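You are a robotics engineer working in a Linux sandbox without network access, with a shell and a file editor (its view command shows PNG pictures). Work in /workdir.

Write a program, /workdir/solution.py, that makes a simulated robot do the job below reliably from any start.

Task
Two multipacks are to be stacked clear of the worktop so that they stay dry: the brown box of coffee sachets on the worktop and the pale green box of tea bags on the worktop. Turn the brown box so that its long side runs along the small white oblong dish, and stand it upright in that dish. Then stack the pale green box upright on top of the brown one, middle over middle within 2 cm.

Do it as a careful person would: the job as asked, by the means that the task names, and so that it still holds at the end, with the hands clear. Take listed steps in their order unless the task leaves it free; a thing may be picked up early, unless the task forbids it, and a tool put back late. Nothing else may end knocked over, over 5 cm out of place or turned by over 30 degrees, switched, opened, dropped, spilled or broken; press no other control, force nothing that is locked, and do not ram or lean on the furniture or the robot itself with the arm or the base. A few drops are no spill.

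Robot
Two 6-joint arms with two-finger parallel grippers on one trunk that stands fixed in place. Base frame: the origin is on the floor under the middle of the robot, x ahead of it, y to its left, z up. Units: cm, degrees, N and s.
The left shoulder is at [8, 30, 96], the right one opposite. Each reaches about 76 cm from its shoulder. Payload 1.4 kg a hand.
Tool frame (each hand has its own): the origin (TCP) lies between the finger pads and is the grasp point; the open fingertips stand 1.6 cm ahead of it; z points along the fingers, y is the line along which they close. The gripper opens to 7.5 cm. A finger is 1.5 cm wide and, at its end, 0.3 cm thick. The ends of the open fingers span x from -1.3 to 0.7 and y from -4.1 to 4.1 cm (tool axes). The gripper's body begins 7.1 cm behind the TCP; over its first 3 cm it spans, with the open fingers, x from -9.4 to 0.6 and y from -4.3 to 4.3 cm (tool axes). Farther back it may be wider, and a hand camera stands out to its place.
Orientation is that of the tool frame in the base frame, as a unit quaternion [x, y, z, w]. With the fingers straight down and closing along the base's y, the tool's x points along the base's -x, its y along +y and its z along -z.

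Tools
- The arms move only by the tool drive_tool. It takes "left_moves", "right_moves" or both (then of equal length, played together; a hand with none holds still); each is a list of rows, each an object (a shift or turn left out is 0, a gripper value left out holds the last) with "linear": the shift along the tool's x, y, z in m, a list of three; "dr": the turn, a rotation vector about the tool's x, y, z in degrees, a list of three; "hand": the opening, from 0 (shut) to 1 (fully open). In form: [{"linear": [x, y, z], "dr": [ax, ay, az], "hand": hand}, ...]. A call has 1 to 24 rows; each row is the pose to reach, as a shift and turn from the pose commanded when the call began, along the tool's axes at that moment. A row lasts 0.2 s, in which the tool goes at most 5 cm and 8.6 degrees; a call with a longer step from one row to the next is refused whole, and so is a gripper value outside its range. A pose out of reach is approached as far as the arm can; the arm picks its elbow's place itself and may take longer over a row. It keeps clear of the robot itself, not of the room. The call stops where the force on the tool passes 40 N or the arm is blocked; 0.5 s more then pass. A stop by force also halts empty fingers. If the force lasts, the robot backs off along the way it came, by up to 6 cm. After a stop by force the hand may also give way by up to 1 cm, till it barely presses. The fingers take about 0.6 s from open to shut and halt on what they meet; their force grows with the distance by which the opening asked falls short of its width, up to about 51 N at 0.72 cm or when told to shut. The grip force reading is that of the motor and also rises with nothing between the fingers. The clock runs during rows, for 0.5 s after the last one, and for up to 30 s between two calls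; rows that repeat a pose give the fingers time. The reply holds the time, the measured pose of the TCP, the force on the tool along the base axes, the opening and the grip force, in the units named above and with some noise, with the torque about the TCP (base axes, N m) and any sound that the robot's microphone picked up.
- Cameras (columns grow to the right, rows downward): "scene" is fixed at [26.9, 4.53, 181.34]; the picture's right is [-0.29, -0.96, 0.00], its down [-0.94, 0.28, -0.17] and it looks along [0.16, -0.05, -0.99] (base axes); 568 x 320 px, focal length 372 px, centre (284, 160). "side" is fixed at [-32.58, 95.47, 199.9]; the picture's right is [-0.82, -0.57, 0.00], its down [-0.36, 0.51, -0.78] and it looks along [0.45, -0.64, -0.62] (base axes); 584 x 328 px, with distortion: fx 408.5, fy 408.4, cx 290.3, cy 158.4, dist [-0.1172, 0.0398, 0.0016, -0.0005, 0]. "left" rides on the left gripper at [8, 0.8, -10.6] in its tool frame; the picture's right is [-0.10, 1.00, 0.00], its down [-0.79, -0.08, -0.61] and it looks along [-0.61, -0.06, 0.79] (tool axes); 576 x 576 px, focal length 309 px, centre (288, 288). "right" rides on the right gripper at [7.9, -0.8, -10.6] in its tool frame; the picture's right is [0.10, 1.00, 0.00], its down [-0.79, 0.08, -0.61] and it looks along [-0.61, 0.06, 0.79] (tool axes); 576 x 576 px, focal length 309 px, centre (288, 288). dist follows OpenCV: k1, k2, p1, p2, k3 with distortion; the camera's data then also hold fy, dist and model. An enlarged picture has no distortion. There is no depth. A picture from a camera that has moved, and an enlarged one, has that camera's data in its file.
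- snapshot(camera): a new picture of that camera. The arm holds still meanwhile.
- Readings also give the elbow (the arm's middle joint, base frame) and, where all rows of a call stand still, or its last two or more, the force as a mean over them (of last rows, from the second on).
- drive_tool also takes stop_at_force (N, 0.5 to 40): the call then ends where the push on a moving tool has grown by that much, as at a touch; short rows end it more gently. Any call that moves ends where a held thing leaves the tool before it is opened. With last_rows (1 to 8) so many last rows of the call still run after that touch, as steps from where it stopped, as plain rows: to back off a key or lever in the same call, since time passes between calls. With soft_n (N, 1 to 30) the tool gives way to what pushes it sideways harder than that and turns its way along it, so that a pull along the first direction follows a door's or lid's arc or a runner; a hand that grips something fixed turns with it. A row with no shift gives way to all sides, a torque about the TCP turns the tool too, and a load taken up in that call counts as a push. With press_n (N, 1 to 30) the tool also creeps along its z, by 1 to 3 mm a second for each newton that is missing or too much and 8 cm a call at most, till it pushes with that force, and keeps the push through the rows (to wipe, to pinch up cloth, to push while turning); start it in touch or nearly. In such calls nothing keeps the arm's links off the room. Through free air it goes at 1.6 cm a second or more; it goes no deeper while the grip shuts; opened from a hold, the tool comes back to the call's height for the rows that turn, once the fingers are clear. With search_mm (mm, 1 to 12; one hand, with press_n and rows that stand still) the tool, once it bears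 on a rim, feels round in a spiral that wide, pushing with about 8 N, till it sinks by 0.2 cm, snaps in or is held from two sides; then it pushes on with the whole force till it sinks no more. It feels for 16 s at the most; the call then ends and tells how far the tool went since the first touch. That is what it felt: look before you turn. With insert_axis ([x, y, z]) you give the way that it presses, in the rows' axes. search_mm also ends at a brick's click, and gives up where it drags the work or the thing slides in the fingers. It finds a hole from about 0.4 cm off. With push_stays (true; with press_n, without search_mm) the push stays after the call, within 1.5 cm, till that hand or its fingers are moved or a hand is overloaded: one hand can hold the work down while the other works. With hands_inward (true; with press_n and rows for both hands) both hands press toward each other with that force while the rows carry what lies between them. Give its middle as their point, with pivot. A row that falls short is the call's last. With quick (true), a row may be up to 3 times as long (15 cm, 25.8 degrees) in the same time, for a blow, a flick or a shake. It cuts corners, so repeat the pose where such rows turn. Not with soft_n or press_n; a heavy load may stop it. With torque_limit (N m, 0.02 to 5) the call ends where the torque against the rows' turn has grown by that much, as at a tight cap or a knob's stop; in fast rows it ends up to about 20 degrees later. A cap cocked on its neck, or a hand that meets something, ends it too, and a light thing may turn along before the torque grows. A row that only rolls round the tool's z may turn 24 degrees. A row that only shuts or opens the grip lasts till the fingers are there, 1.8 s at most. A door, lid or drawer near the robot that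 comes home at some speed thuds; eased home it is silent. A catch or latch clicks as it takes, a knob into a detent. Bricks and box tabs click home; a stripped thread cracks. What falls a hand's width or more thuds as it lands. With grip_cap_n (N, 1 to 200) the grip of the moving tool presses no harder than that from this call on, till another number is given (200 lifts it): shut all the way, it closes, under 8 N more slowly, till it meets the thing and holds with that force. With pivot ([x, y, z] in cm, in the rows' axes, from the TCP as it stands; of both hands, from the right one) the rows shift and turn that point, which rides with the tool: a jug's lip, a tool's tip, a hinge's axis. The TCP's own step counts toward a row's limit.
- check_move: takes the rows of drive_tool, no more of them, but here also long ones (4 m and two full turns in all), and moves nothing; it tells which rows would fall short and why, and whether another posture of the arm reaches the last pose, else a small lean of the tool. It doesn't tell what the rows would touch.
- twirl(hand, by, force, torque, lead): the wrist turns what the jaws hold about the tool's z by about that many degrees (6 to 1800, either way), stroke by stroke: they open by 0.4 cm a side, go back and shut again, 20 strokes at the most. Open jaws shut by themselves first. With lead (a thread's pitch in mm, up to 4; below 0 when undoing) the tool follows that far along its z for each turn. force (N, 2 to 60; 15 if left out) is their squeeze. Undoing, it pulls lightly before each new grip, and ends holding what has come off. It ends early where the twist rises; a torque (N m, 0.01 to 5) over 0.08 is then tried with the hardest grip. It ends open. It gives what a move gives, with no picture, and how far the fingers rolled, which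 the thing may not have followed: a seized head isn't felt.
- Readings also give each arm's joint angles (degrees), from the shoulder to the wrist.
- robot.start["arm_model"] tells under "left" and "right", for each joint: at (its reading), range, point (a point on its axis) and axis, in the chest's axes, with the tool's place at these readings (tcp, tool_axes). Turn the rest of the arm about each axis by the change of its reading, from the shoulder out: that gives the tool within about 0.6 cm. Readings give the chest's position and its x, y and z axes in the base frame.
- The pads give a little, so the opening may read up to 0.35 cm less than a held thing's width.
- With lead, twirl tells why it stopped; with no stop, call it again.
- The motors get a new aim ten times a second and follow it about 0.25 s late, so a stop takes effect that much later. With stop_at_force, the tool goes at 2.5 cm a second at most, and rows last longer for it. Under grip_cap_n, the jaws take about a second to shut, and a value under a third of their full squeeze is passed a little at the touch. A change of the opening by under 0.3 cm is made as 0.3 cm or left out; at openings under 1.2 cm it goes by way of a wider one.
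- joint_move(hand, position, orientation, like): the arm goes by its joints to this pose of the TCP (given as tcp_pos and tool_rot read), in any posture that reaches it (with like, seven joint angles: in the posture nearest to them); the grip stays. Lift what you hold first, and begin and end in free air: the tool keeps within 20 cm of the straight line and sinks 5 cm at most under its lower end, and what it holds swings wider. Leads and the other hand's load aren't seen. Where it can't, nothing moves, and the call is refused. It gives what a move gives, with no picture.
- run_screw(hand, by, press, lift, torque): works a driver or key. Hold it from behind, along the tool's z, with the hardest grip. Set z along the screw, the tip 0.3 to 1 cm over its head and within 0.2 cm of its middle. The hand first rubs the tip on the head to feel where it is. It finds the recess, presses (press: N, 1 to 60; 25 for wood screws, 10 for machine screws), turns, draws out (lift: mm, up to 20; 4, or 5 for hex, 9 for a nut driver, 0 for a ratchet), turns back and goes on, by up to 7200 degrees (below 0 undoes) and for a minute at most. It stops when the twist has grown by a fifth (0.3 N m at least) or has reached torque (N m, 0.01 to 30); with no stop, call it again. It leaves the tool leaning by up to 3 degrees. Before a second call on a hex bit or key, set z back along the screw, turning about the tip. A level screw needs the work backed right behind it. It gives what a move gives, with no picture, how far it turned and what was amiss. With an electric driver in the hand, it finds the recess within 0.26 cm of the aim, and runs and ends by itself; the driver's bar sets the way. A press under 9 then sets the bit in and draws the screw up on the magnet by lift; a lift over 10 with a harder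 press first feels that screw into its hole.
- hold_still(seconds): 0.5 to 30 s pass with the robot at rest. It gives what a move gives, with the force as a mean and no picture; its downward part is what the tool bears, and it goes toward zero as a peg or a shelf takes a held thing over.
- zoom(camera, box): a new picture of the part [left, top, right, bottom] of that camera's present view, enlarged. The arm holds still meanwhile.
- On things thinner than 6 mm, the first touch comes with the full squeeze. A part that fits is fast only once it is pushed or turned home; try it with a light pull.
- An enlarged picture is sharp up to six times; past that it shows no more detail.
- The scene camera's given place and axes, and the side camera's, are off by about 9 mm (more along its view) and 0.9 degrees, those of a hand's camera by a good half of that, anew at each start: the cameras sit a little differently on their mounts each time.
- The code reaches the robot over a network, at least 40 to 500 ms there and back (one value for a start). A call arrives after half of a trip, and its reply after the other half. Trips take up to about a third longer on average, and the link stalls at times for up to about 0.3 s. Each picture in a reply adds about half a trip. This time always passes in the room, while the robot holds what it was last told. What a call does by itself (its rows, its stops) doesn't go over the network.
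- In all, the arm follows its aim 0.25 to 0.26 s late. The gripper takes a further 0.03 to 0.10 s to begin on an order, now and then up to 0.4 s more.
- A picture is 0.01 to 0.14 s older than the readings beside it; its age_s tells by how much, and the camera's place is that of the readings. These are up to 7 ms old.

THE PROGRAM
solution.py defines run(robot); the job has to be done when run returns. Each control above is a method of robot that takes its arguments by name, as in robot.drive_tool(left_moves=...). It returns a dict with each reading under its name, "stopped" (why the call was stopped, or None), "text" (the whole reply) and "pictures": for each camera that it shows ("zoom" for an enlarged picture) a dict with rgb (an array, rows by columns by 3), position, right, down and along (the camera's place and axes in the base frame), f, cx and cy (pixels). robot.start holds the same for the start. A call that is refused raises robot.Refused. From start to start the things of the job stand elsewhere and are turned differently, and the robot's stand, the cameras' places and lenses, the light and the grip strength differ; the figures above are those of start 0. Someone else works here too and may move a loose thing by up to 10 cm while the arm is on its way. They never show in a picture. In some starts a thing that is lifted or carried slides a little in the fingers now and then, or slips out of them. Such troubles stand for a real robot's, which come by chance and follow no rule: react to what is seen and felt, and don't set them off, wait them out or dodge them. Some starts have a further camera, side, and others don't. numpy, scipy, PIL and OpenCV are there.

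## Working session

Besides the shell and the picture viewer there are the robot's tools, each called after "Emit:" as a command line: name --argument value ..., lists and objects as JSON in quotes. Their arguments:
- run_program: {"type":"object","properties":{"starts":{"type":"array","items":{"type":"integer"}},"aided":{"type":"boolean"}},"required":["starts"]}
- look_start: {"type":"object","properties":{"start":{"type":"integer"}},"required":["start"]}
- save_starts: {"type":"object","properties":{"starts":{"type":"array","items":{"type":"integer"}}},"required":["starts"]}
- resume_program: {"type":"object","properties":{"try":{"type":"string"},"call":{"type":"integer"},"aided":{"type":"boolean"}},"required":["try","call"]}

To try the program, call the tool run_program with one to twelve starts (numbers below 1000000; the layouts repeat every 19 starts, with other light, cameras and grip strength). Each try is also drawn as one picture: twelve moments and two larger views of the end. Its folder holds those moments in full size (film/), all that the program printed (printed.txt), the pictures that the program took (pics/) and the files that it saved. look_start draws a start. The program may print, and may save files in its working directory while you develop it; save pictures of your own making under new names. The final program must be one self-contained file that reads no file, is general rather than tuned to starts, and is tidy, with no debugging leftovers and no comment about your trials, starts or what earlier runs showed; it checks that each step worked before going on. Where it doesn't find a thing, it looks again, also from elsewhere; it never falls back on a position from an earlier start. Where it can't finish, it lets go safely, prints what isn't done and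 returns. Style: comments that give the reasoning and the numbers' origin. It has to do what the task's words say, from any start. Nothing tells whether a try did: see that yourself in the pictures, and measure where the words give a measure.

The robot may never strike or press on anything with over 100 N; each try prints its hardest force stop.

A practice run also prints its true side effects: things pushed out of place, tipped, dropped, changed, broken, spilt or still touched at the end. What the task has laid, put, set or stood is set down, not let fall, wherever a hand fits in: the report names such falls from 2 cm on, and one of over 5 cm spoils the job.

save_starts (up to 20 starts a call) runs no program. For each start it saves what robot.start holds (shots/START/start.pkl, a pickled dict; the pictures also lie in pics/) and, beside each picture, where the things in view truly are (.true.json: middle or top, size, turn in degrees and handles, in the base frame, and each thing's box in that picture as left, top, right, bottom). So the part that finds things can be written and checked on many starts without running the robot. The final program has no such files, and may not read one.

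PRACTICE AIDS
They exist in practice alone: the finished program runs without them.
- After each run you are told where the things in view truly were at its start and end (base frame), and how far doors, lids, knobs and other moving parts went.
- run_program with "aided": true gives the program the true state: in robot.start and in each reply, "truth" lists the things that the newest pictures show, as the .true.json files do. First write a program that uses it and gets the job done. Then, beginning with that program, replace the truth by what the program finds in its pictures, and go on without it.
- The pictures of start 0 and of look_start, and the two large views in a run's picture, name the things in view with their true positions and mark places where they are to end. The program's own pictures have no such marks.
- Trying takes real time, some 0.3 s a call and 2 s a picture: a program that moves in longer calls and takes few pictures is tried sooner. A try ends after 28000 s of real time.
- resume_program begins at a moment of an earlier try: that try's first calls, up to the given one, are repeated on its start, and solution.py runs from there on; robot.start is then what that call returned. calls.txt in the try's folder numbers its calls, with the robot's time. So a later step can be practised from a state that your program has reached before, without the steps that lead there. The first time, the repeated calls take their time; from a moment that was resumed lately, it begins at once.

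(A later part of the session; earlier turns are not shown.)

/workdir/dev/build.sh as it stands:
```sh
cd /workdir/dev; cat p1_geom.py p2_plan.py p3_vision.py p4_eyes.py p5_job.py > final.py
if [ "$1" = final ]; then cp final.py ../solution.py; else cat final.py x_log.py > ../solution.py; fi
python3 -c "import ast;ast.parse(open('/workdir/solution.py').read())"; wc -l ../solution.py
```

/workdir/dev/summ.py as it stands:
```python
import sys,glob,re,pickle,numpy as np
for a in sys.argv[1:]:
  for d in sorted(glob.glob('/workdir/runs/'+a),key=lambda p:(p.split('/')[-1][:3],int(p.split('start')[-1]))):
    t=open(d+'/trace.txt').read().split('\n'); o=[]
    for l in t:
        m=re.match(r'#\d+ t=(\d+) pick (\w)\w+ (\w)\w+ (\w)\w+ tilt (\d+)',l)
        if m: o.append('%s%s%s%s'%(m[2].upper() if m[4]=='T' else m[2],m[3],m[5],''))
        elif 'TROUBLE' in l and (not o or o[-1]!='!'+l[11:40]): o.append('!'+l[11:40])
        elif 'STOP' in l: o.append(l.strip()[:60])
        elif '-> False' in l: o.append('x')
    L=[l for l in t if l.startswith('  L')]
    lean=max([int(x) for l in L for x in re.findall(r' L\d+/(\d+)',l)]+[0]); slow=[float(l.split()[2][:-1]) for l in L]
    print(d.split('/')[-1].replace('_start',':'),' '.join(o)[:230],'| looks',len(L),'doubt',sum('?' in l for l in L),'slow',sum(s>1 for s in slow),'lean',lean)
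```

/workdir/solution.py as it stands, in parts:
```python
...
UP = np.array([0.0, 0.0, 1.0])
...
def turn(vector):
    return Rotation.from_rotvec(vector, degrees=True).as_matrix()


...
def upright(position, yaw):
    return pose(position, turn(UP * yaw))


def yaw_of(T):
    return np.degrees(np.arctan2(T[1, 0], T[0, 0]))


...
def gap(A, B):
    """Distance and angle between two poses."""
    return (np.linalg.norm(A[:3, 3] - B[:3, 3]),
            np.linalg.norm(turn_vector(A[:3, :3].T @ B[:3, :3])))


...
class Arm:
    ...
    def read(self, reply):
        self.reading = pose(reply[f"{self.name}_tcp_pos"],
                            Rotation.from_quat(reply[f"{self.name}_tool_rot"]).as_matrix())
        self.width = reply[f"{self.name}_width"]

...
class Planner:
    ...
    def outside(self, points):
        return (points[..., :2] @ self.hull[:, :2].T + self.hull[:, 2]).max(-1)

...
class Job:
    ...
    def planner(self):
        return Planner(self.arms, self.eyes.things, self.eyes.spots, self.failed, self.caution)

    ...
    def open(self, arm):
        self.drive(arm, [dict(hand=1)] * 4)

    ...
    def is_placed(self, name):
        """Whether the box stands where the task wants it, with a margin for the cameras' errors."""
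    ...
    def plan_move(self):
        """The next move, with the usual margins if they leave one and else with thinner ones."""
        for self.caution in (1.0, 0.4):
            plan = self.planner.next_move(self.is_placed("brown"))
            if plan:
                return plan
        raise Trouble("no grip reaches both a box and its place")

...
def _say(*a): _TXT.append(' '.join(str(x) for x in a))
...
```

```bash
cd /workdir/dev; cat p4_eyes.py
```

```text
# How far a pose may be off: cm along, then degrees about its x, y and z.
FIRM = (0.2, 0.2, 0.1, 0.2, 0.2, 1.5)     # standing where it has been seen well
FRESH = (1, 1, 0.3, 0.2, 0.2, 6)          # standing, to be measured anew
LOOSE = (1, 1, 0.7, 6, 6, 5)              # just let go of: it may lean
GRIPPED = (0.8, 0.3, 0.8, 0.8, 7, 0.8)    # tool axes: it can slide only in the pads' plane
UPRIGHT = 4.0           # a box with one edge on the dish's rim leans by 9 degrees or more


class Fit:
    """The things' and the cameras' poses that best explain a set of pictures."""

    def __init__(self, views, links, slack=0):
        self.links = links
        for view in views:
            view.link.set(np.zeros(6))
        unknowns = [*links.values(), *(view.link for view in views)]
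        # Each thing is first looked for in each picture alone, then all are fitted together.
        rough = [(link, match) for name, link in links.items() for view in views
                 if (match := self.first_match(view, name, view.reach + slack))]
        for tolerance in (20, 6, 2, 1):
            adjust(unknowns, rough, tolerance)
        for near in (0.5, 0.3, 0.3):
            self.matches = {name: self.find_matches(views, name, near) for name in links}
            adjust(unknowns, [(links[name], match) for name in links
                              for match in self.matches[name] if trusted(match, 0.45)])
        self.things = {name: link.pose for name, link in links.items()}
        self.frames = {view.name: view.link.frame for view in views}
        self.strain = sum(np.sum((view.link.change / view.link.spread) ** 2) for view in views)

    def others(self, name):
        return [(other, link.pose) for other, link in self.links.items() if other != name]

    def first_match(self, view, name, reach):
        """The first nearly full match near where the thing is expected, or else the likeliest."""
        others, likeliest = self.others(name), None
        rough = best_shifts(view, name, self.links[name].pose, others, reach)
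        for _, match in spot(view, name, rough, others):
            if match["support"] > 0.85 and (not likeliest or match["borne"] > likeliest["borne"]):
                return match
            likeliest = likeliest or match
        return likeliest

    def find_matches(self, views, name, reach):
        # Cupboards and glare can hide a thing from the fixed camera, so its "no" doesn't count.
        matches = [find_match(view, name, self.links[name].pose, self.others(name), reach)
                   for view in views]
        return [match for match in matches
                if match and (match["view"].name != "scene" or trusted(match, 0.5))]

    def total(self, name, key):
        return sum(match[key] for match in self.matches.get(name, ()))

    def evidence(self):
        """What is borne out by the pictures, less 0.6 of what should show and doesn't.

        Cameras that had to be moved by six spreads to fit take away as much as half an outline.
        """
        return sum(1.6 * self.total(name, "borne") - 0.6 * self.total(name, "shown")
                   for name in self.links) - self.strain / 72

    def doubts(self, name):
        """Whether too much is lacking of what the pictures should show of the thing."""
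        return self.total(name, "borne") < 0.7 * self.total(name, "shown") - 0.1

    def witnesses(self, name):
        return {match["view"].name for match in self.matches.get(name, ()) if trusted(match)}

    def sees(self, name):
        return bool(self.witnesses(name)) and not self.doubts(name)

    def is_sure(self, name):
        """Whether there is enough of the thing to fix its pose; a dish has no print to add."""
        return self.sees(name) and self.total(name, "borne") > (0.8 if name == "dish" else 1.5)


class Eyes:
    """Keeps the poses of the things, and the cameras' errors, up to date."""

    def __init__(self, robot, arms):
        self.robot, self.arms = robot, arms
        self.placed, self.spreads, self.anchors = {}, {}, {}
        self.held = None                # (name, arm, the box's pose in the tool frame)
        self.spots = []                 # where things have stood
        self.scene = camera_pose(robot.start["pictures"]["scene"])
        # How far each camera has gone since it last had things in view (cm, or 2 degrees).
        self.unchecked = dict(left=100, right=100, scene=100)
        self.looked_from = {arm.name: arm.reading for arm in arms}

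    @property
    def things(self):
        if not self.held:
            return dict(self.placed)
        name, arm, grip = self.held
        return {**self.placed, name: arm.tool @ grip}

    def holds(self, name):
        return self.held is not None and self.held[0] == name

    def is_firm(self, name):
        return self.spreads.get(name) == FIRM

    def hand_view(self, arm):
        picture = self.robot.snapshot(camera=arm.name)["pictures"][arm.name]
        # A hand's error changes with its posture: hardly over a short step, wholly over a long way.
        way = np.dot(gap(self.looked_from[arm.name], arm.reading), (1, 0.5))
        self.looked_from[arm.name] = arm.reading
        way = self.unchecked[arm.name] = min(self.unchecked[arm.name] + way, 60)
        spread = np.repeat((0.2 + way / 120, 0.5 + way / 24), 3)
        link = Link(arm.tool, spread, inverse(arm.reading) @ camera_pose(picture))
        others = [other for other in self.arms if other is not arm]
        return View(arm.name, picture, link, others, finger_corners(arm.width))

    def scene_view(self):
        """The fixed camera's picture, enlarged round the things once they are known."""
        whole = self.robot.start["pictures"]["scene"]
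        box = full = np.tile(whole["rgb"].shape[1::-1], 2) * [0, 0, 1, 1]
        if len(self.things) == len(SIZE):
            corners = np.concatenate([T[:3, 3] + OUTLINE * [24, 24, 18] for T in self.things.values()])
            local = apply(inverse(self.scene), corners)
            pixels = whole["f"] * local[:, :2] / local[:, 2:] + [whole["cx"], whole["cy"]]
            box = np.clip([*pixels.min(0), *pixels.max(0)], 0, np.tile(full[2:], 2))
        if min(box[2:] - box[:2]) < 40:
            box = full
        picture = self.robot.zoom(camera="scene", box=[int(v) for v in box])["pictures"]["zoom"]
        spread = np.full(6, 0.2 + min(self.unchecked["scene"], 60) / 150)
        return View("scene", picture, Link(self.scene, spread), self.arms)

    def standing(self, name, T):
        """The nearest pose in which the thing stands upright on what is under it."""
        level = WORKTOP
        if name != "dish":
            level = np.clip(T[2, 3], WORKTOP, WORKTOP + 0.6)       # the hob lies 0.6 cm proud
            for under, height in (("dish", DISH_FLOOR), ("brown", BOX_HEIGHT)):
                if under != name and under in self.placed:
                    top = raised(self.placed[under], height)
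                    if gap(top, T)[0] < 3.5:
                        level = top[2, 3]
        return upright([*T[:2, 3], level], yaw_of(T))

    def fit(self, views, things, spreads, slack=0):
        # Each fit starts from a thing's surveyed pose, so that small errors don't add up.
        things = {name: self.anchors[name] if spreads[name] == FIRM else T
                  for name, T in things.items()}
        links = {name: Link(T if spreads[name] == LOOSE else self.standing(name, T), spreads[name])
                 for name, T in things.items()}
        if self.held:
            name, arm, _ = self.held
            hand = next(view.link for view in views if view.name == arm.name)
            links[name] = Link(np.eye(4), GRIPPED, inverse(arm.tool) @ things[name], hand)
        return Fit(views, links, slack)

    def search(self, views, name, others):
        """The likeliest poses of an upright thing on the worktop, or of the upper box in place."""
        places = [(x, y, WORKTOP) for x in range(24, 85, 6) for y in range(-42, 43, 6)]
        places = np.array(places + [T[:3, 3] + UP * BOX_HEIGHT for other, T in others
                                    if (name, other) == ("green", "brown")])
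        if self.is_firm(name):
            # It may have been moved by 10 cm; the grid adds half a mesh.
            places = places[np.linalg.norm(places[:, :2] - self.placed[name][:2, 3], axis=1) < 15]
        found = []
        for view in views:
            # Only places with some of the right colour about them are worth an outline.
            coarse = cv2.blur(view.maps[name] * view.unfingered, (25, 25))
            local = apply(inverse(view.link.pose), places + UP * SIZE[name][2] / 2)
            likely = (local[:, 2] > 8) & (lookup(coarse, view.project(local)) > 0.08)
            rough = [best_shifts(view, name, upright(place, yaw), others, 3.6)[0]
                     for place in places[likely] for yaw in range(0, 180, 20)]
            rough.sort(key=lambda option: -option[0])
            found += [(match["support"] ** 2 * match["borne"], self.standing(name, T))
                      for T, match in spot(view, name, rough[:8], others)
                      if match["borne"] > 0.45 and lean_of(T) < 12]
        distinct = []
        for _, T in sorted(found, key=lambda option: -option[0]):
            if not any(gap(T, U)[0] < 1.5 and abs(skew(yaw_of(T), yaw_of(U))) < 8 for U in distinct):
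                distinct.append(T)
        return distinct[:5]

    def slides(self, views, others):
        """The likeliest poses of the held box if it has slid down and swung between the pads."""
        name, arm, grip = self.held
        guesses = [raised(arm.tool @ pose(rotation=turn([0, swing, 0])) @ grip, -drop)
                   for swing in range(-36, 37, 12) for drop in (0, 1.5, 3, 4.5)]
        scores = [sum(best_shifts(view, name, T, others, 0.8)[0][0] for view in views)
                  for T in guesses]
        return [guesses[k] for k in np.argsort(scores)[-4:]]

    def expected(self, fit):
        """The things as a fit has them; the held one where it sits in the hand as last known."""
        if not self.held:
            return fit.things
        name, arm, _ = self.held
        return {**fit.things, name: arm.tool @ inverse(fit.frames[arm.name]) @ fit.things[name]}

    def look(self, arms=None, sought=()):
        """Fit everything in new pictures, by these arms' cameras or by all; returns the fit.

        Things that should show and mostly don't are looked for elsewhere, and so are those
        of the things `sought` that are merely in doubt or out of sight.
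        """
        views = [self.hand_view(arm) for arm in arms or self.arms]
        views += [] if arms else [self.scene_view()]
        best = self.fit(views, self.things, self.spreads)
        if self.held and (best.doubts(self.held[0]) or not best.witnesses(self.held[0])):
            slid = [self.fit(views, {**self.things, self.held[0]: T}, self.spreads)
                    for T in self.slides(views, best.others(self.held[0]))]
            best = max([best, *slid], key=Fit.evidence)
        for name in ("green", "brown", "dish"):
            missed = best.total(name, "shown") > max(0.8, 2.5 * best.total(name, "borne"))
            if not self.holds(name) and (missed or name in sought and not best.sees(name)):
                best = self.relocate(views, best, name, Fit.sees if name in sought else Fit.is_sure)
        self.adopt(best)
        return best

    def relocate(self, views, best, name, is_found):
        """The fit with one thing elsewhere, if that is clearly better than `best`.

        More of the thing has to be borne out there: it is not enough that a face which is
        too dark to make out would then be turned away.
        """
        needed, borne = best.evidence() + 0.35, best.total(name, "borne") + 0.4
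        things, spreads = self.expected(best), {**self.spreads, name: FRESH}
        for T in self.search(views, name, best.others(name)):
            fit = self.fit(views, {**things, name: T}, spreads, slack=1.6)
            if is_found(fit, name) and fit.evidence() > needed and fit.total(name, "borne") > borne:
                best, needed, self.spreads = fit, fit.evidence(), spreads
        return best

    def has_strayed(self, arm):
        """Whether the hand's error has grown to twice what it can be; it is then forgotten."""
        strayed = gap(arm.error, np.eye(4))[1] > 12
        if strayed:
            arm.error, self.unchecked[arm.name] = np.eye(4), 100
        return strayed

    def measure_anew(self):
        self.spreads = {name: FRESH if spread == FIRM else spread
                        for name, spread in self.spreads.items()}

    def adopt(self, fit):
        self.scene = fit.frames.get("scene", self.scene)
        for arm in self.arms:
            if arm.name in fit.frames:
                arm.error = inverse(arm.reading) @ fit.frames[arm.name]
        for camera in fit.frames:
            # Two standing things fix a camera's pose, and one does in part.
            count = sum(camera in fit.witnesses(name) for name in fit.things
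                        if not (self.holds(name) and camera == self.held[1].name))
            self.unchecked[camera] *= max(0, 1 - count / 2)
        for name, T in fit.things.items():
            if self.holds(name):
                self.grasp(name, self.held[1], T)
            elif fit.sees(name):
                self.placed[name] = T
                if not self.is_firm(name) and fit.is_sure(name) and lean_of(T) < UPRIGHT:
                    self.spreads[name], self.anchors[name] = FIRM, T
                    self.spots.append(T[:3, 3])

    def grasp(self, name, arm, T):
        """Note a box at T in the shut jaws, which square it up and bring it to their middle."""
        grip = inverse(arm.tool) @ T
        across = np.array([0, np.sign(grip[1, 1]), 0])
        up = grip[:3, 2] * [1, 0, 1] / np.hypot(grip[0, 2], grip[2, 2])
        axes = np.column_stack([np.cross(across, up), across, up])
        # The camera's mount is off by some millimetres, and so is the middle as it sees it.
        aside = np.clip(grip[1, 3], -0.6, 0.6) if self.held else 0
        self.held = name, arm, pose((grip[0, 3], aside, grip[2, 3]), axes)
        self.placed.pop(name, None)
        self.spreads[name] = LOOSE

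    def let_go(self):
        self.placed, self.held = self.things, None
```

```bash
cd /workdir/dev; cat p5_job.py x_log.py
```

```text
# ---------------------------------------------------------------- the job

GRIP_FORCE = 30         # N: some ten times what the 190 g box needs, and it leaves no dent
HOLDING = (3.9, 5.0)    # openings that mean the 4.5 cm box is between the pads
MOVES = 14              # the job takes two to four; the rest is for starting over
STEPS = dict(brown="the brown box is not seen standing along the dish",
             green="the green box is not seen standing on the brown one")


class Job:
    def __init__(self, robot):
        self.robot = robot
        self.arms = [Arm(name, robot.start) for name in ("left", "right")]
        self.eyes = Eyes(robot, self.arms)
        self.failed = []                # grips (arm, tool pose) that came to nothing
        self.setbacks = 0               # troubles since the held box was picked up
        self.viewpoints = []            # where the idle hand has watched from meanwhile
        self.caution = 1.0

    @property
    def planner(self):
        return Planner(self.arms, self.eyes.things, self.eyes.spots, self.failed, self.caution)

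    def empty_arms(self):
        return [arm for arm in self.arms if not self.eyes.held or arm is not self.eyes.held[1]]

    # ------------------------------------------------------------ moving

    def drive(self, arm, rows, **options):
        try:
            reply = self.robot.drive_tool(**{f"{arm.name}_moves": rows}, **options)
        except self.robot.Refused as refusal:
            raise Trouble(f"a move was refused: {refusal}") from None
        for each in self.arms:
            each.read(reply)
        if self.eyes.held and self.eyes.held[1] is arm and arm.width < HOLDING[0]:
            name = self.eyes.held[0]
            self.eyes.let_go()
            raise Trouble(f"{TITLE[name]} has slipped out of the fingers")
        if reply["stopped"]:
            raise Trouble(f"the {arm.name} hand was stopped: {reply['stopped']}")

    def follow(self, arm, way, speed):
        """Take the tool along `way` at `speed` cm/s, easing in and out of each leg.

        The rows are reckoned from where the hand is, not from where it was sent, so each
        move also makes up for what the soft joints left undone.
        """
        way, poses = [arm.tool, *way], []
        for A, B in zip(way, way[1:]):
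            distance, angle = gap(A, B)
            # A row lasts 0.2 s and may turn 8.6 degrees; eased, the longest is 1.57 times the mean.
            count = int(1.57 * max(distance / (0.2 * speed), angle / 8)) + 1
            poses += list(between(A, B, (1 - np.cos(np.pi * np.arange(1, count + 1) / count)) / 2))
        poses = [arm.reading, *(T @ inverse(arm.error) for T in poses)]
        for first in range(0, len(poses) - 1, 24):
            steps = [inverse(poses[first]) @ T for T in poses[first + 1:first + 25]]
            self.drive(arm, [dict(linear=list(T[:3, 3] / 100), dr=list(turn_vector(T[:3, :3])))
                             for T in steps])

    def settle(self, arm, T, speed, slack=0.25):
        """Go to a pose, and again while the hand trails by over `slack` cm or 4 degrees per cm."""
        for _ in range(4):
            distance, angle = gap(arm.tool, T)
            if distance < slack and angle < 4 * slack:
                break
            self.follow(arm, [T], speed)

    def travel(self, arm, T):
        """Take an empty hand to a pose; returns whether there was a free way."""
        distance, angle = gap(arm.tool, T)
        if distance < 1.5 and angle < 5:
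            return True
        way = self.planner.free_way(arm, arm.tool, T)
        if way:
            self.follow(arm, way[1:], 15)
        return bool(way)

    def open(self, arm):
        self.drive(arm, [dict(hand=1)] * 4)

    def retire(self, swing=0, tilt=38):
        """Bring the empty hands to their lookouts, the one nearer the things first."""
        arms = sorted(self.empty_arms(), key=lambda arm: self.planner.room(arm, arm.tool[None]))
        for arm in arms * 2:        # one may have had to wait for the other
            self.travel(arm, self.planner.rest(arm, swing, tilt))

    # ------------------------------------------------------------ looking

    def survey(self):
        """Find all three things, from the lookouts and, if need be, with the cameras swung."""
        known = [name for name in SIZE if self.eyes.is_firm(name)]
        if not self.eyes.held:
            self.eyes.measure_anew()
        for swing, tilt in ((0, 38), (0, 52), (-25, 38), (25, 38), (0, 22)):
            self.retire(swing, tilt)
            fit = self.eyes.look(sought=SIZE)
            unsure = [name for name in SIZE if not (self.eyes.holds(name) or fit.is_sure(name))
                      and (fit.doubts(name) or not self.eyes.is_firm(name))]
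            if not unsure:
                return
        # What was measured before and still shows there, if only in part, has not gone.
        lost = [TITLE[name] for name in unsure if name not in known or not fit.sees(name)]
        if lost:
            raise Trouble(f"not found standing: {', '.join(lost)}")

    def is_placed(self, name):
        """Whether the box stands where the task wants it, with a margin for the cameras' errors."""
        things = self.eyes.things
        if len(things) < len(SIZE) or self.eyes.holds(name) or lean_of(things[name]) > UPRIGHT:
            return False
        box, under = things[name], things[SUPPORT[name]]
        x, y, z = (inverse(under) @ box)[:3, 3]
        if name == "green":
            return np.hypot(x, y) < 1.3 and abs(z - BOX_HEIGHT) < 1
        # The dish's floor leaves 1.45 cm all round the box. Once the green box is off the
        # worktop, a little more turn is let pass rather than undoing the stack.
        allowed = 11 if things["green"][2, 3] > WORKTOP + 2 else 7
        return (max(abs(x), abs(y)) < 1.8 and abs(z - DISH_FLOOR) < 1
                and abs(skew(yaw_of(box), yaw_of(under))) < allowed)

    def watch(self, plan, arms=None, sought=()):
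        """Look, and give the plan up if something that it counts on has been moved."""
        fit = self.eyes.look(arms, sought)
        for arm in self.arms:
            if self.eyes.has_strayed(arm):
                raise Trouble(f"the {arm.name} camera has lost its bearings")
        for name, T in self.eyes.placed.items():
            was = plan["things"][name]
            if gap(T, was)[0] > 2 or abs(skew(yaw_of(T), yaw_of(was))) > 12:
                raise Trouble(f"{TITLE[name]} has been moved")
        return fit

    def check(self, plan, arms=None):
        """Look at the held box and at its place; returns the goal as that now lies."""
        name = plan["name"]
        under = [SUPPORT[name]] if plan["final"] and not arms else []
        fit = self.watch(plan, arms, under)
        for each in (name, *under):
            if not fit.witnesses(each):
                raise Trouble(f"{TITLE[each]} is not seen")
        if not plan["final"]:
            return plan["goal"]
        return min((T for T, _ in self.planner.goals(name)), key=lambda T: gap(T, plan["goal"])[1])

    # ------------------------------------------------------------ handling a box

    def close_in(self, plan):
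        """Bring the open jaws round the box in short steps, looking after each."""
        name, arm = plan["name"], plan["arm"]
        if not self.travel(arm, backed(plan["source"] @ plan["grip"], STAND_OFF)):
            raise Trouble(f"there is no free way to {TITLE[name]}")
        distance = STAND_OFF
        for _ in range(10):
            fit = self.watch(plan, self.arms if distance == STAND_OFF else [arm], [name])
            if arm.name not in fit.witnesses(name):
                raise Trouble(f"{TITLE[name]} is not seen")
            # The open jaws leave 1.5 cm a side; the hand goes on only while well within that.
            target = self.eyes.things[name] @ plan["grip"]
            miss = inverse(backed(target, distance)) @ arm.tool
            if abs(miss[1, 3]) < 0.5 and np.all(np.less(gap(miss, np.eye(4)), (1, 4))):
                if distance == 0:
                    return
                distance -= STAND_OFF / 4
            self.settle(arm, backed(target, distance), 8)
        raise Trouble(f"the hand does not line up with {TITLE[name]}")

    def pick(self, plan):
        name, arm = plan["name"], plan["arm"]
        self.failed.append((arm, plan["source"] @ plan["grip"]))
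        self.close_in(plan)
        self.drive(arm, [dict(hand=0)] * 5, grip_cap_n=GRIP_FORCE)
        if not HOLDING[0] < arm.width < HOLDING[1]:
            raise Trouble(f"the jaws shut to {arm.width} cm on {TITLE[name]}")
        self.failed.pop()
        self.setbacks = 0
        self.eyes.grasp(name, arm, self.eyes.things[name])
        # The arm sags by some 2.5 cm as it takes the weight, so the lift is made up in steps.
        start = arm.tool
        for height in (1.2, 1.5, HOVER, HOVER):
            self.follow(arm, [raised(start, height)], 6)

    def tool_for(self, box):
        """The tool pose that brings the held box to this pose, as it now sits in the fingers."""
        return box @ inverse(self.eyes.held[2])

    def hold_is_poor(self):
        """Whether the box has slid so far that the pads' middle is about to leave it."""
        x, _, z = inverse(self.eyes.held[2])[:3, 3]
        return min(SIZE["brown"][0] / 2 - abs(x), BOX_HEIGHT - z) < 0.8

    def carry(self, plan):
        """Follow the way in short legs, looking before each for a slide in the fingers."""
        arm, way = plan["arm"], plan["way"]
        for A, B in zip(way, way[1:]):
            distance, angle = gap(A, B)
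            count = int(np.ceil(max(distance / 6, angle / 25) - 0.2))
            for box in between(A, B, np.arange(1, count + 1) / count) if count else ():
                self.check(plan, self.arms)
                here = self.eyes.things[plan["name"]]
                if (plan["final"] and self.hold_is_poor()
                        and gap(here, plan["source"])[0] < gap(here, plan["goal"])[0]):
                    raise Trouble(f"{TITLE[plan['name']]} has slid in the fingers")
                self.settle(arm, self.tool_for(box), 8, slack=0.7)

    def set_down(self, plan):
        """Bring the box over its goal by eye, then halfway down, then lower it till it stands."""
        name, arm, height = plan["name"], plan["arm"], HOVER
        for _ in range(10):
            goal = self.check(plan)
            box = self.eyes.things[name]
            aside = np.linalg.norm((box - goal)[:2, 3])
            if aside < (0.7 if height == HOVER else 0.4) and gap(box, goal)[1] < 4:
                if height < HOVER and self.touch_down(plan, goal):
                    return
                height = HOVER / 2      # still clears the dish's rim
            self.settle(arm, self.tool_for(raised(goal, height)), 5)
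        raise Trouble(f"{TITLE[name]} does not come to stand on its place")

    def sink(self, arm, target):
        """Lower the tool to `target` or a little past it; returns whether it came to rest on the way.

        The force reading is too rough for 2 N, but the soft arm just stops on contact. Friction
        can hold it for a step or two as well, so three still steps are waited for.
        """
        still = 0
        while still < 3 and arm.tool[2, 3] > target[2, 3] - 1.2:
            level = arm.tool[2, 3]
            self.follow(arm, [raised(target, level - 0.4 - target[2, 3])], 4)
            still = still + 1 if level - arm.tool[2, 3] < 0.1 else 0
        return still == 3

    def touch_down(self, plan, goal):
        """Lower the box; returns whether it is then felt and seen to stand on the goal."""
        rests = self.sink(plan["arm"], self.tool_for(goal))
        goal = self.check(plan)
        box = self.eyes.things[plan["name"]]
        foot = apply(box, OUTLINE * SIZE[plan["name"]])[:, 2].min()
        return (rests and foot < goal[2, 3] + 0.7 and lean_of(box) < 8
                and np.linalg.norm((box - goal)[:2, 3]) < 0.9)

    def release(self, arm):
        name = self.eyes.held[0]
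        self.eyes.let_go()
        self.open(arm)
        self.follow(arm, [self.planner.way_out(arm, [name])], 6)
        self.eyes.look()

    # ------------------------------------------------------------ the whole

    def plan_delivery(self):
        """A plan for the box in hand: to its place, or else to a free spot for a new grip."""
        name, arm, _ = self.eyes.held
        planner = self.planner
        if (self.setbacks < 3 and not self.hold_is_poor()
                and (name == "brown" or self.is_placed("brown"))):
            plan = planner.delivery(name, arm, planner.goals(name))
            if plan:
                return dict(plan, final=True)
        plan = planner.delivery(name, arm, planner.stands(name))
        if not plan:
            raise Trouble(f"there is no place within reach for {TITLE[name]}")
        return dict(plan, final=False)

    def plan_move(self):
        """The next move, with the usual margins if they leave one and else with thinner ones."""
        for self.caution in (1.0, 0.4):
            plan = self.planner.next_move(self.is_placed("brown"))
            if plan:
                return plan
        raise Trouble("no grip reaches both a box and its place")

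    def move_box(self, plan):
        plan = dict(plan, things=self.eyes.things)
        arm = plan["arm"]
        # A setback may have been due to a poor view, so each new attempt gets another.
        earlier = self.viewpoints if self.eyes.held else []
        self.viewpoints = [*earlier, self.planner.viewpoint(plan, earlier)]
        self.travel(self.planner.other(arm), self.viewpoints[-1])
        if not self.eyes.held:
            self.pick(plan)
        self.carry(plan)
        self.set_down(plan)
        self.release(arm)

    def back_off(self):
        """After trouble, lift a held box clear of what is under it, and free the empty hands."""
        if self.eyes.held:
            with suppress(Trouble):
                self.follow(self.eyes.held[1], [raised(self.eyes.held[1].tool, 2)], 6)
        for arm in self.empty_arms():
            with suppress(Trouble):
                if arm.width < OPEN - 0.3:
                    self.open(arm)
                if self.planner.room(arm, arm.tool[None]) < 2:
                    self.follow(arm, [self.planner.way_out(arm, [])], 6)

    def work(self):
        """Look, move a box, and again, until the stack is seen to stand; returns whether it does."""
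        for arm in self.arms:
            self.follow(arm, [raised(arm.tool, 12), lookouts(arm)[0]], 15)
        for _ in range(MOVES):
            try:
                self.survey()
                if self.is_placed("brown") and self.is_placed("green"):
                    return True
                self.move_box(self.plan_delivery() if self.eyes.held else self.plan_move())
            except Trouble as trouble:
                print(f"Starting over: {trouble}.")
                self.setbacks += 1
                self.back_off()
        return False

    def give_up(self):
        """Set a held box down, by feel if it can't be done by eye, and take the hands away."""
        if self.eyes.held:
            name, arm, _ = self.eyes.held
            plan = self.planner.delivery(name, arm, self.planner.stands(name))
            with suppress(Trouble):
                if plan:
                    self.follow(arm, [self.tool_for(box) for box in plan["way"]], 6)
                box = self.eyes.things[name]
                self.sink(arm, self.tool_for(upright([*box[:2, 3], WORKTOP], yaw_of(box))))
        with suppress(Trouble):
            if self.eyes.held:
                self.release(self.eyes.held[1])
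            self.retire()
        with suppress(Trouble):
            self.survey()


def run(robot):
    job = Job(robot)
    with suppress(Trouble):
        if job.work():
            print("Done: the brown box stands along the dish and the green box on top of it.")
            return
    job.give_up()
    undone = [text for name, text in STEPS.items() if not job.is_placed(name)]
    print(f"Not done: {'; '.join(undone)}." if undone else "Done.")


# ---- development only
import pickle as _pk, time as _tm, traceback as _tb
_LOG=[]; _TXT=[]; _ST=dict(pics=[],truth={},n=0,t=0)
def _say(*a): _TXT.append(' '.join(str(x) for x in a))
np.set_printoptions(precision=1,suppress=True,linewidth=200)
class _Rec:
    def __init__(s,r): s.r=r; s.start=r.start; s.Refused=r.Refused; s.note(r.start)
    def note(s,r):
        for t in r.get('truth',[]):
            k={'instant coffee box':'brown','lotus tea box':'green','soap dish':'dish'}.get(t['name'])
            if k and 'centre' in t: _ST['truth'][k]=(np.array(t['centre'],float),t['yaw'],t['tilt'])
        if 't' in r: _ST['t']=r['t']; _ST['read']={k:v for k,v in r.items() if k not in('pictures','truth','text','arm_model')}
        return r
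    def drive_tool(s,**k):
        _ST['n']+=1; r=s.note(s.r.drive_tool(**k))
        if r['stopped'] or 'sound' in r: _say('   #%d STOP'%_ST['n'],r['stopped'],r.get('sound'))
        return r
    def pic(s,r,c,key):
        _ST['n']+=1; _ST['pics'].append((c,_ST['n'],{k:v for k,v in r['pictures'][key].items() if k!='rgb'})); return s.note(r)
    def snapshot(s,camera): return s.pic(s.r.snapshot(camera=camera),camera,camera)
    def zoom(s,camera,box): return s.pic(s.r.zoom(camera=camera,box=box),camera,'zoom')
def _report(eyes,fit,truth):
    o=' '.join((k[0]+':'+''.join(sorted(c[0] for c in fit.witnesses(k)))+'?'*int(fit.doubts(k))+'%.1f'%fit.total(k,'borne')).ljust(8) for k in SIZE)
    for k,T in eyes.things.items():
        if k in truth: c,y,t=truth[k]; o+=' %s%s %.0f'%(k[0],apply(T,UP[None]*SIZE[k][2]/2)[0]-c,skew(yaw_of(T),y))+(' L%.0f/%d'%(lean_of(T),t) if t>1 or lean_of(T)>2 else '')
    return o
_look=Eyes.look
def _look2(s,arms=None,sought=()):
    before=dict(placed=dict(s.placed),spreads=dict(s.spreads),held=s.held and (s.held[0],s.held[1].name,s.held[2]),scene=s.scene,anchors=dict(s.anchors),unchecked=dict(s.unchecked),looked_from=dict(s.looked_from),errors=[a.error for a in s.arms])
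    _ST['pics']=[]; t=_tm.process_time(); fit=_look(s,arms,sought); t=_tm.process_time()-t
    _LOG.append(dict(before=before,arms=arms and [a.name for a in arms],sought=list(sought),pics=_ST['pics'],read=_ST['read'],truth=dict(_ST['truth']),tag=_ST.get('tag')))
    _say('  L%d #%d %.1fs'%(len(_LOG)-1,_ST['n'],t),_report(s,fit,_ST['truth']))
    return fit
Eyes.look=_look2
def _wrap(name):
    f=getattr(Job,name)
    def g(s,*a):
        _ST['tag']=name; p=a[0] if a and isinstance(a[0],dict) else None
        _say('#%d t=%.0f'%(_ST['n'],_ST['t']),name,*([p['name'],p['arm'].name,p['final'],'tilt %.0f'%(180-lean_of(p['grip'])),p['goal'][:3,3],'%.0f'%yaw_of(p['goal'])] if p and name=='pick' else []))
        try: r=f(s,*a)
        except Trouble as e: _say('   TROUBLE',e); raise
        if name=='touch_down': _say('   ->',r)
        return r
    setattr(Job,name,g)
for _n in('survey','pick','carry','set_down','touch_down','release','back_off','give_up'): _wrap(_n)
_follow=Job.follow
def _follow2(s,arm,way,speed):
    A=arm.tool; _follow(s,arm,way,speed)
    _say('     #%d %s go %.1f/%.0f miss %s/%.1f w%.2f m%.0f'%(_ST['n'],arm.name[0],*gap(A,way[-1]),(arm.tool-way[-1])[:3,3],gap(arm.tool,way[-1])[1],arm.width,arm.margin(arm.reading)[0]))
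Job.follow=_follow2
_run=run
def run(robot):
    try: _run(_Rec(robot))
    except Exception: _say(_tb.format_exc()); print(_tb.format_exc()[-600:])
    finally:
        print('t=%.0f calls=%d'%(_ST['t'],_ST['n']))
        st=dict(robot.start); st['pictures']={'scene':st['pictures']['scene']}
        _pk.dump((st,_LOG),open('log.pkl','wb')); open('trace.txt','w').write('\n'.join(_TXT)+'\n')
```

```bash
cd /workdir/dev; python3 summ.py '011*'; ls /workdir/runs/011_start1012; grep -n -v "^     #" /workdir/runs/011_start1012/trace.txt | head -90
```

```text
011:1001 Br50 Gr60 | looks 32 doubt 1 slow 1 lean 0
011:1002 gl55 Br75 Gl60 | looks 46 doubt 1 slow 1 lean 0
011:1003 Br50 Gr60 | looks 31 doubt 2 slow 1 lean 0
011:1004 gr50 Br50 Gr50 | looks 51 doubt 1 slow 1 lean 0
011:1005 Br50 Gr55 | looks 29 doubt 0 slow 1 lean 0
011:1006 gr50 Br50 Gl40 | looks 44 doubt 0 slow 1 lean 0
011:1007 Br50 Gr45 | looks 32 doubt 0 slow 1 lean 0
011:1008 gr55 Br50 Gl50 | looks 47 doubt 0 slow 1 lean 0
011:1009 gr50 Br50 Gl50 | looks 45 doubt 0 slow 1 lean 0
011:1010 Br55 Gr60 | looks 32 doubt 0 slow 1 lean 0
011:1011 gr60 gl50 Br65 Gl50 | looks 57 doubt 0 slow 1 lean 0
011:1012 gl75 br55 Bl75 #155 STOP stopped in row 4 (left hand): the held thing left  !the brown box has slipped out Bl70 !the brown box is not seen Bl60 Gl60 | looks 70 doubt 2 slow 2 lean 0
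calls.txt
film
film.png
log.pkl
pics
printed.txt
solution.py
trace.txt
3:#2 t=9 survey
4:  L0 #5 9.9s b:lrs4.0 g:lrs5.6 d:lr2.0 
5:#5 t=9 pick green left False tilt 75 [69.8 19.7 80.1] 1
7:  L1 #8 0.2s b:r1.2   g:lr1.4  d:r1.0  
9:  L2 #11 0.2s b:r1.2   g:lr1.6  d:r0.9  
14:  L3 #16 0.1s b:0.0    g:l1.1   d:0.0   
17:  L4 #19 0.1s b:0.0    g:l1.1   d:0.0   
21:  L5 #23 0.1s b:0.0    g:l0.8   d:0.0   
26:  L6 #28 0.1s b:0.0    g:l0.8   d:0.0   
31:#33 t=52 carry
32:  L7 #35 0.2s b:r1.3   g:l1.0   d:r1.0  
35:  L8 #39 0.2s b:r1.2   g:lr2.9  d:r1.0  
37:#40 t=58 set_down
38:  L9 #43 0.3s b:rs2.5  g:lrs4.4 d:r1.0  
42:  L10 #49 0.3s b:rs2.5  g:lrs4.4 d:r1.0  
43:#49 t=63 touch_down
51:  L11 #59 0.3s b:rs2.5  g:lrs4.3 d:r1.0  
52:   -> True
53:#59 t=71 release
55:  L12 #64 0.3s b:rs2.5  g:lrs5.6 d:r1.0  
56:#64 t=77 survey
58:  L13 #68 0.4s b:lrs4.2 g:lrs5.9 d:lr2.0 
60:#69 t=88 pick brown right False tilt 55 [63.7 -9.3 80.5] -15
62:  L14 #72 0.2s b:lr3.3  g:r2.2   d:lr1.4 
65:  L15 #76 0.2s b:lr3.5  g:r2.1   d:lr1.3 
70:  L16 #81 0.1s b:r1.6   g:r1.8   d:r0.8  
73:  L17 #84 0.1s b:r1.0   g:r1.9   d:r0.7  
75:  L18 #86 0.1s b:r1.1   g:r1.6   d:r0.6  
78:  L19 #89 0.1s b:r0.9   g:r0.8   d:r0.5  
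83:#94 t=116 carry
84:  L20 #96 0.2s b:lr2.9  g:r1.4   d:lr1.1 
86:  L21 #99 0.2s b:lr2.5  g:r2.4   d:l0.7  
88:  L22 #102 0.2s b:lr2.4  g:r0.5   d:l0.5  
91:#104 t=124 set_down
92:  L23 #107 0.3s b:lrs5.0 g:s1.9   d:l0.5  
94:  L24 #111 0.3s b:lrs4.4 g:s1.9   d:l0.5  
95:#111 t=127 touch_down
104:  L25 #122 0.3s b:lrs3.9 g:s1.9   d:l0.5  
105:   -> True
106:#122 t=136 release
108:  L26 #127 0.3s b:lrs5.0 g:s1.9   d:lr0.8 
109:#127 t=142 survey
112:  L27 #132 0.4s b:lrs6.0 g:lrs5.9 d:lr2.0 
114:#133 t=154 pick brown left True tilt 75 [57.7  4.7 80.5] -52
116:  L28 #136 0.2s b:lr3.5  g:r0.7   d:r1.0  
118:  L29 #139 0.2s b:lr3.0  g:r0.9   d:r1.0  
122:  L30 #143 0.1s b:l0.7   g:0.0    d:0.0   
125:  L31 #146 0.1s b:l0.7   g:0.0    d:0.0   
127:  L32 #148 0.1s b:l0.5   g:0.0    d:0.0   
129:  L33 #150 0.1s b:l0.7   g:0.0    d:0.0   
133:   #155 STOP stopped in row 4 (left hand): the held thing left the tool; the commanded pose is now the measured one None
134:   TROUBLE the brown box has slipped out of the fingers
135:#155 t=181 back_off
137:#157 t=187 survey
140:  L34 #162 4.7s b:lrs6.1 g:lrs5.9 d:lr2.0 
142:#163 t=201 pick brown left True tilt 70 [57.8  4.5 80.5] 128
144:  L35 #166 0.7s b:lr3.1  g:?0.6   d:r1.0  
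146:  L36 #169 0.3s b:lr2.9  g:r1.3   d:r0.9  
149:  L37 #172 0.5s b:?0.6   g:0.0    d:0.0   
150:   TROUBLE the brown box is not seen
151:#172 t=211 back_off
152:#172 t=211 survey
155:  L38 #177 0.4s b:lrs6.1 g:lrs5.9 d:lr2.0 
157:#178 t=223 pick brown left True tilt 60 [57.7  4.6 80.4] 128
159:  L39 #181 0.2s b:lr3.5  g:r1.6   d:r1.1  
162:  L40 #184 0.1s b:l1.3   g:0.0    d:0.0   
165:  L41 #187 0.1s b:l1.3   g:0.0    d:0.0   
167:  L42 #189 0.1s b:l1.2   g:0.0    d:0.0   
169:  L43 #191 0.1s b:l1.1   g:0.0    d:0.0   
174:#196 t=245 carry
175:  L44 #198 0.2s b:lr3.2  g:r1.7   d:r1.0  
177:  L45 #201 0.2s b:lr2.6  g:r1.7   d:r0.8  
179:  L46 #204 0.2s b:lr2.8  g:r0.5   d:r0.7  
181:#205 t=253 set_down
182:  L47 #208 0.4s b:lrs4.0 g:rs2.3  d:rs1.5 
186:  L48 #214 0.3s b:lrs4.0 g:rs2.2  d:rs1.4 
189:  L49 #219 0.4s b:lrs3.8 g:rs2.3  d:lrs1.6
190:#219 t=261 touch_down
199:  L50 #230 0.4s b:lrs2.6 g:rs2.4  d:lrs1.8
200:   -> True
201:#230 t=270 release
203:  L51 #235 0.3s b:lrs3.2 g:rs2.5  d:lrs1.9
204:#235 t=276 survey
207:  L52 #240 0.3s b:lrs3.4 g:lrs3.9 d:lrs2.2
209:#241 t=287 pick green left True tilt 60 [57.9  4.8 93.3] -51
211:  L53 #244 0.2s b:r1.6   g:lr2.4  d:r0.4  
216:  L54 #250 0.2s b:r1.6   g:lr2.3  d:r0.4  
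219:  L55 #253 0.1s b:0.0    g:l1.4   d:0.0   
221:  L56 #255 0.1s b:0.0    g:l1.0   d:0.0   
224:  L57 #258 0.1s b:0.0    g:l1.0   d:0.0   
```

```bash
cd /workdir/dev; awk 'length>100{print FILENAME": "FNR": "length}' p1_geom.py p2_plan.py p3_vision.py p4_eyes.py p5_job.py; python3 -m pyflakes final.py 2>&1 | head; python3 -c "import pycodestyle" 2>&1
```

```text
p2_plan.py: 111: 102
p2_plan.py: 247: 102
p3_vision.py: 244: 104
p3_vision.py: 323: 103
p3_vision.py: 332: 103
p3_vision.py: 349: 102
p4_eyes.py: 120: 103
p4_eyes.py: 176: 101
p5_job.py: 223: 102
p5_job.py: 301: 101
python3.13: No module named pyflakes
Traceback (most recent call last):
  File "<string>", line 1, in <module>
    import pycodestyle
ModuleNotFoundError: No module named 'pycodestyle'
```

```bash
cd /workdir/dev; cat moved.py; cat slips.py; cat summ.py; cat ../runs/011_start1012/printed.txt
```

```text
import sys,glob,pickle,numpy as np
np.set_printoptions(precision=1,suppress=True)
N={'instant coffee box':'brown','lotus tea box':'green','soap dish':'dish'}
for d in sorted(sum([glob.glob('/workdir/runs/'+a) for a in sys.argv[1:]],[])):
    try: st,L=pickle.load(open(d+'/log.pkl','rb'))
    except Exception: continue
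    if not isinstance(st,dict): continue
    prev={N[t['name']]:(np.array(t['centre'],float),t['yaw'],t['tilt']) for t in st.get('truth',[]) if t['name'] in N and 'centre' in t}; was=None
    for i,l in enumerate(L):
        if not isinstance(l,dict) or 'truth' not in l: break
        held=l['before'].get('held'); held=held and held[0]
        for k,v in l['truth'].items():
            if k in prev and k!=held and k!=was and np.linalg.norm(v[0]-prev[k][0])>1:
                print(d.split('/')[-1],'L',i,l.get('tag'),k,prev[k][0],'->',v[0],'d=%.1f'%np.linalg.norm(v[0]-prev[k][0]),'turn %.0f tilt %.0f'%((v[1]-prev[k][1]+90)%180-90,v[2]))
        prev=l['truth']; was=held
import sys,glob,re,pickle,numpy as np
np.set_printoptions(precision=1,suppress=True)
for d in sorted(sum([glob.glob('/workdir/runs/'+a) for a in sys.argv[1:]],[])):
    t=open(d+'/trace.txt').read().split('\n'); st,L=pickle.load(open(d+'/log.pkl','rb')); last=None;pk=None; seen=None
    for k,l in enumerate(t):
        m=re.match(r'  L(\d+)',l)
        if m: last=int(m[1])
        m=re.match(r'#\d+ t=(\d+) pick (\w+) (\w+) (\w+)',l)
        if m: pk=m; i0=last
        if 'TROUBLE' in l and ('slip' in l or 'slid' in l) and seen!=last:
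            seen=last; n=pk[2]; f=lambda i:'%s/%d'%(L[i]['truth'][n][0],L[i]['truth'][n][2]) if n in L[i]['truth'] else None
            print(d.split('/')[-1],n,pk[4],'from',f(i0),'last',L[last]['tag'],f(last),'after',f(last+1),'carry looks',sum(L[i]['tag']=='carry' for i in range(i0,last+1)))
import sys,glob,re,pickle,numpy as np
for a in sys.argv[1:]:
  for d in sorted(glob.glob('/workdir/runs/'+a),key=lambda p:(p.split('/')[-1][:3],int(p.split('start')[-1]))):
    t=open(d+'/trace.txt').read().split('\n'); o=[]
    for l in t:
        m=re.match(r'#\d+ t=(\d+) pick (\w)\w+ (\w)\w+ (\w)\w+ tilt (\d+)',l)
        if m: o.append('%s%s%s%s'%(m[2].upper() if m[4]=='T' else m[2],m[3],m[5],''))
        elif 'TROUBLE' in l and (not o or o[-1]!='!'+l[11:40]): o.append('!'+l[11:40])
        elif 'STOP' in l: o.append(l.strip()[:60])
        elif '-> False' in l: o.append('x')
    L=[l for l in t if l.startswith('  L')]
    lean=max([int(x) for l in L for x in re.findall(r' L\d+/(\d+)',l)]+[0]); slow=[float(l.split()[2][:-1]) for l in L]
    print(d.split('/')[-1].replace('_start',':'),' '.join(o)[:230],'| looks',len(L),'doubt',sum('?' in l for l in L),'slow',sum(s>1 for s in slow),'lean',lean)
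Starting over: the brown box has slipped out of the fingers.
Starting over: the brown box is not seen.
Done: the brown box stands along the dish and the green box on top of it.
t=359 calls=315
```

View /workdir/runs/011_start1012/film.png

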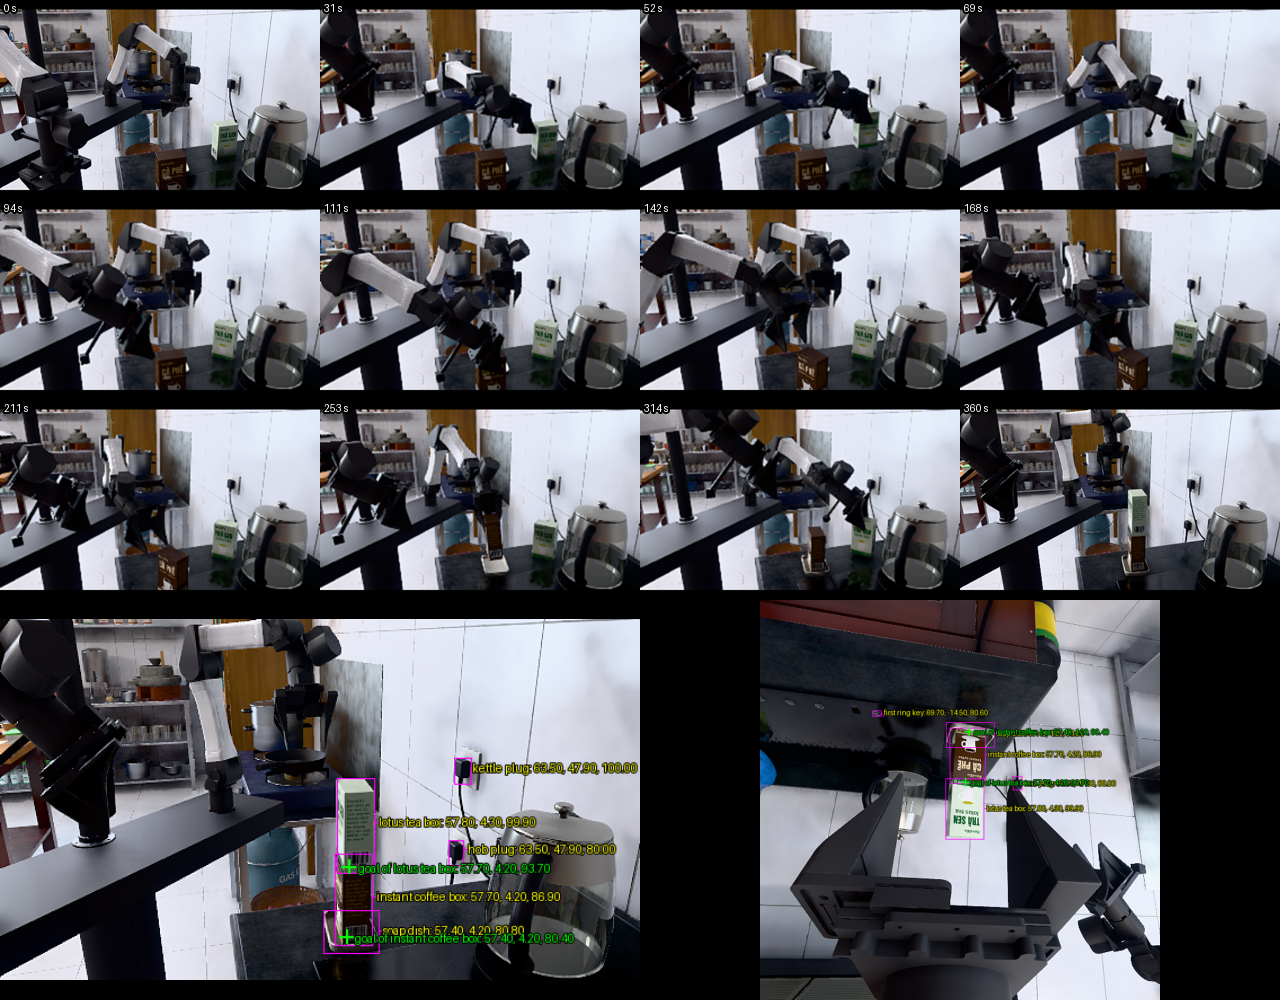

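```bash
cd /workdir/dev; cat > x_fake.py <<'EOF'

# ---- development only: after a survey, put one thing's believed place up to 10 cm off,
# which is what the program would know if that thing had just been moved.
_survey=Job.survey
def _survey2(s):
    _survey(s)
    if not hasattr(s,'rng'):
        s.rng=np.random.default_rng(int(s.robot.start['pictures']['scene']['rgb'].sum())); s.faked=False
        s.which=['brown','green','dish'][s.rng.integers(3)]
    e=s.eyes
    if s.faked or e.held: return
    if s.which=='green' and not s.is_placed('brown') and s.rng.random()<0.6: return
    name=s.which; T=e.placed[name]
    for _ in range(200):
        U=upright(T[:3,3]+s.rng.uniform(5,10)*turn(UP*s.rng.uniform(0,360))[:,0],yaw_of(T)+s.rng.uniform(-20,20))
        if min(gap(U,V)[0] for k,V in e.placed.items() if k!=name)<11.5: continue
        if s.planner.outside(U[:3,3])>1 or U[0,3]<min(p[0] for p in e.spots)-1: continue
        e.placed[name]=e.anchors[name]=U
        try: s.plan_move()
        except Trouble: e.placed[name]=e.anchors[name]=T; continue
        break
    s.faked=True
    print('FAKE',name,'true-belief',(T-U)[:2,3].round(1)); _say('FAKE',name,(T-U)[:2,3])
Job.survey=_survey2
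EOF
sh build.sh; cat x_fake.py >> ../solution.py; python3 -c "import ast;ast.parse(open('/workdir/solution.py').read())"
```

```text
1630 ../solution.py
```

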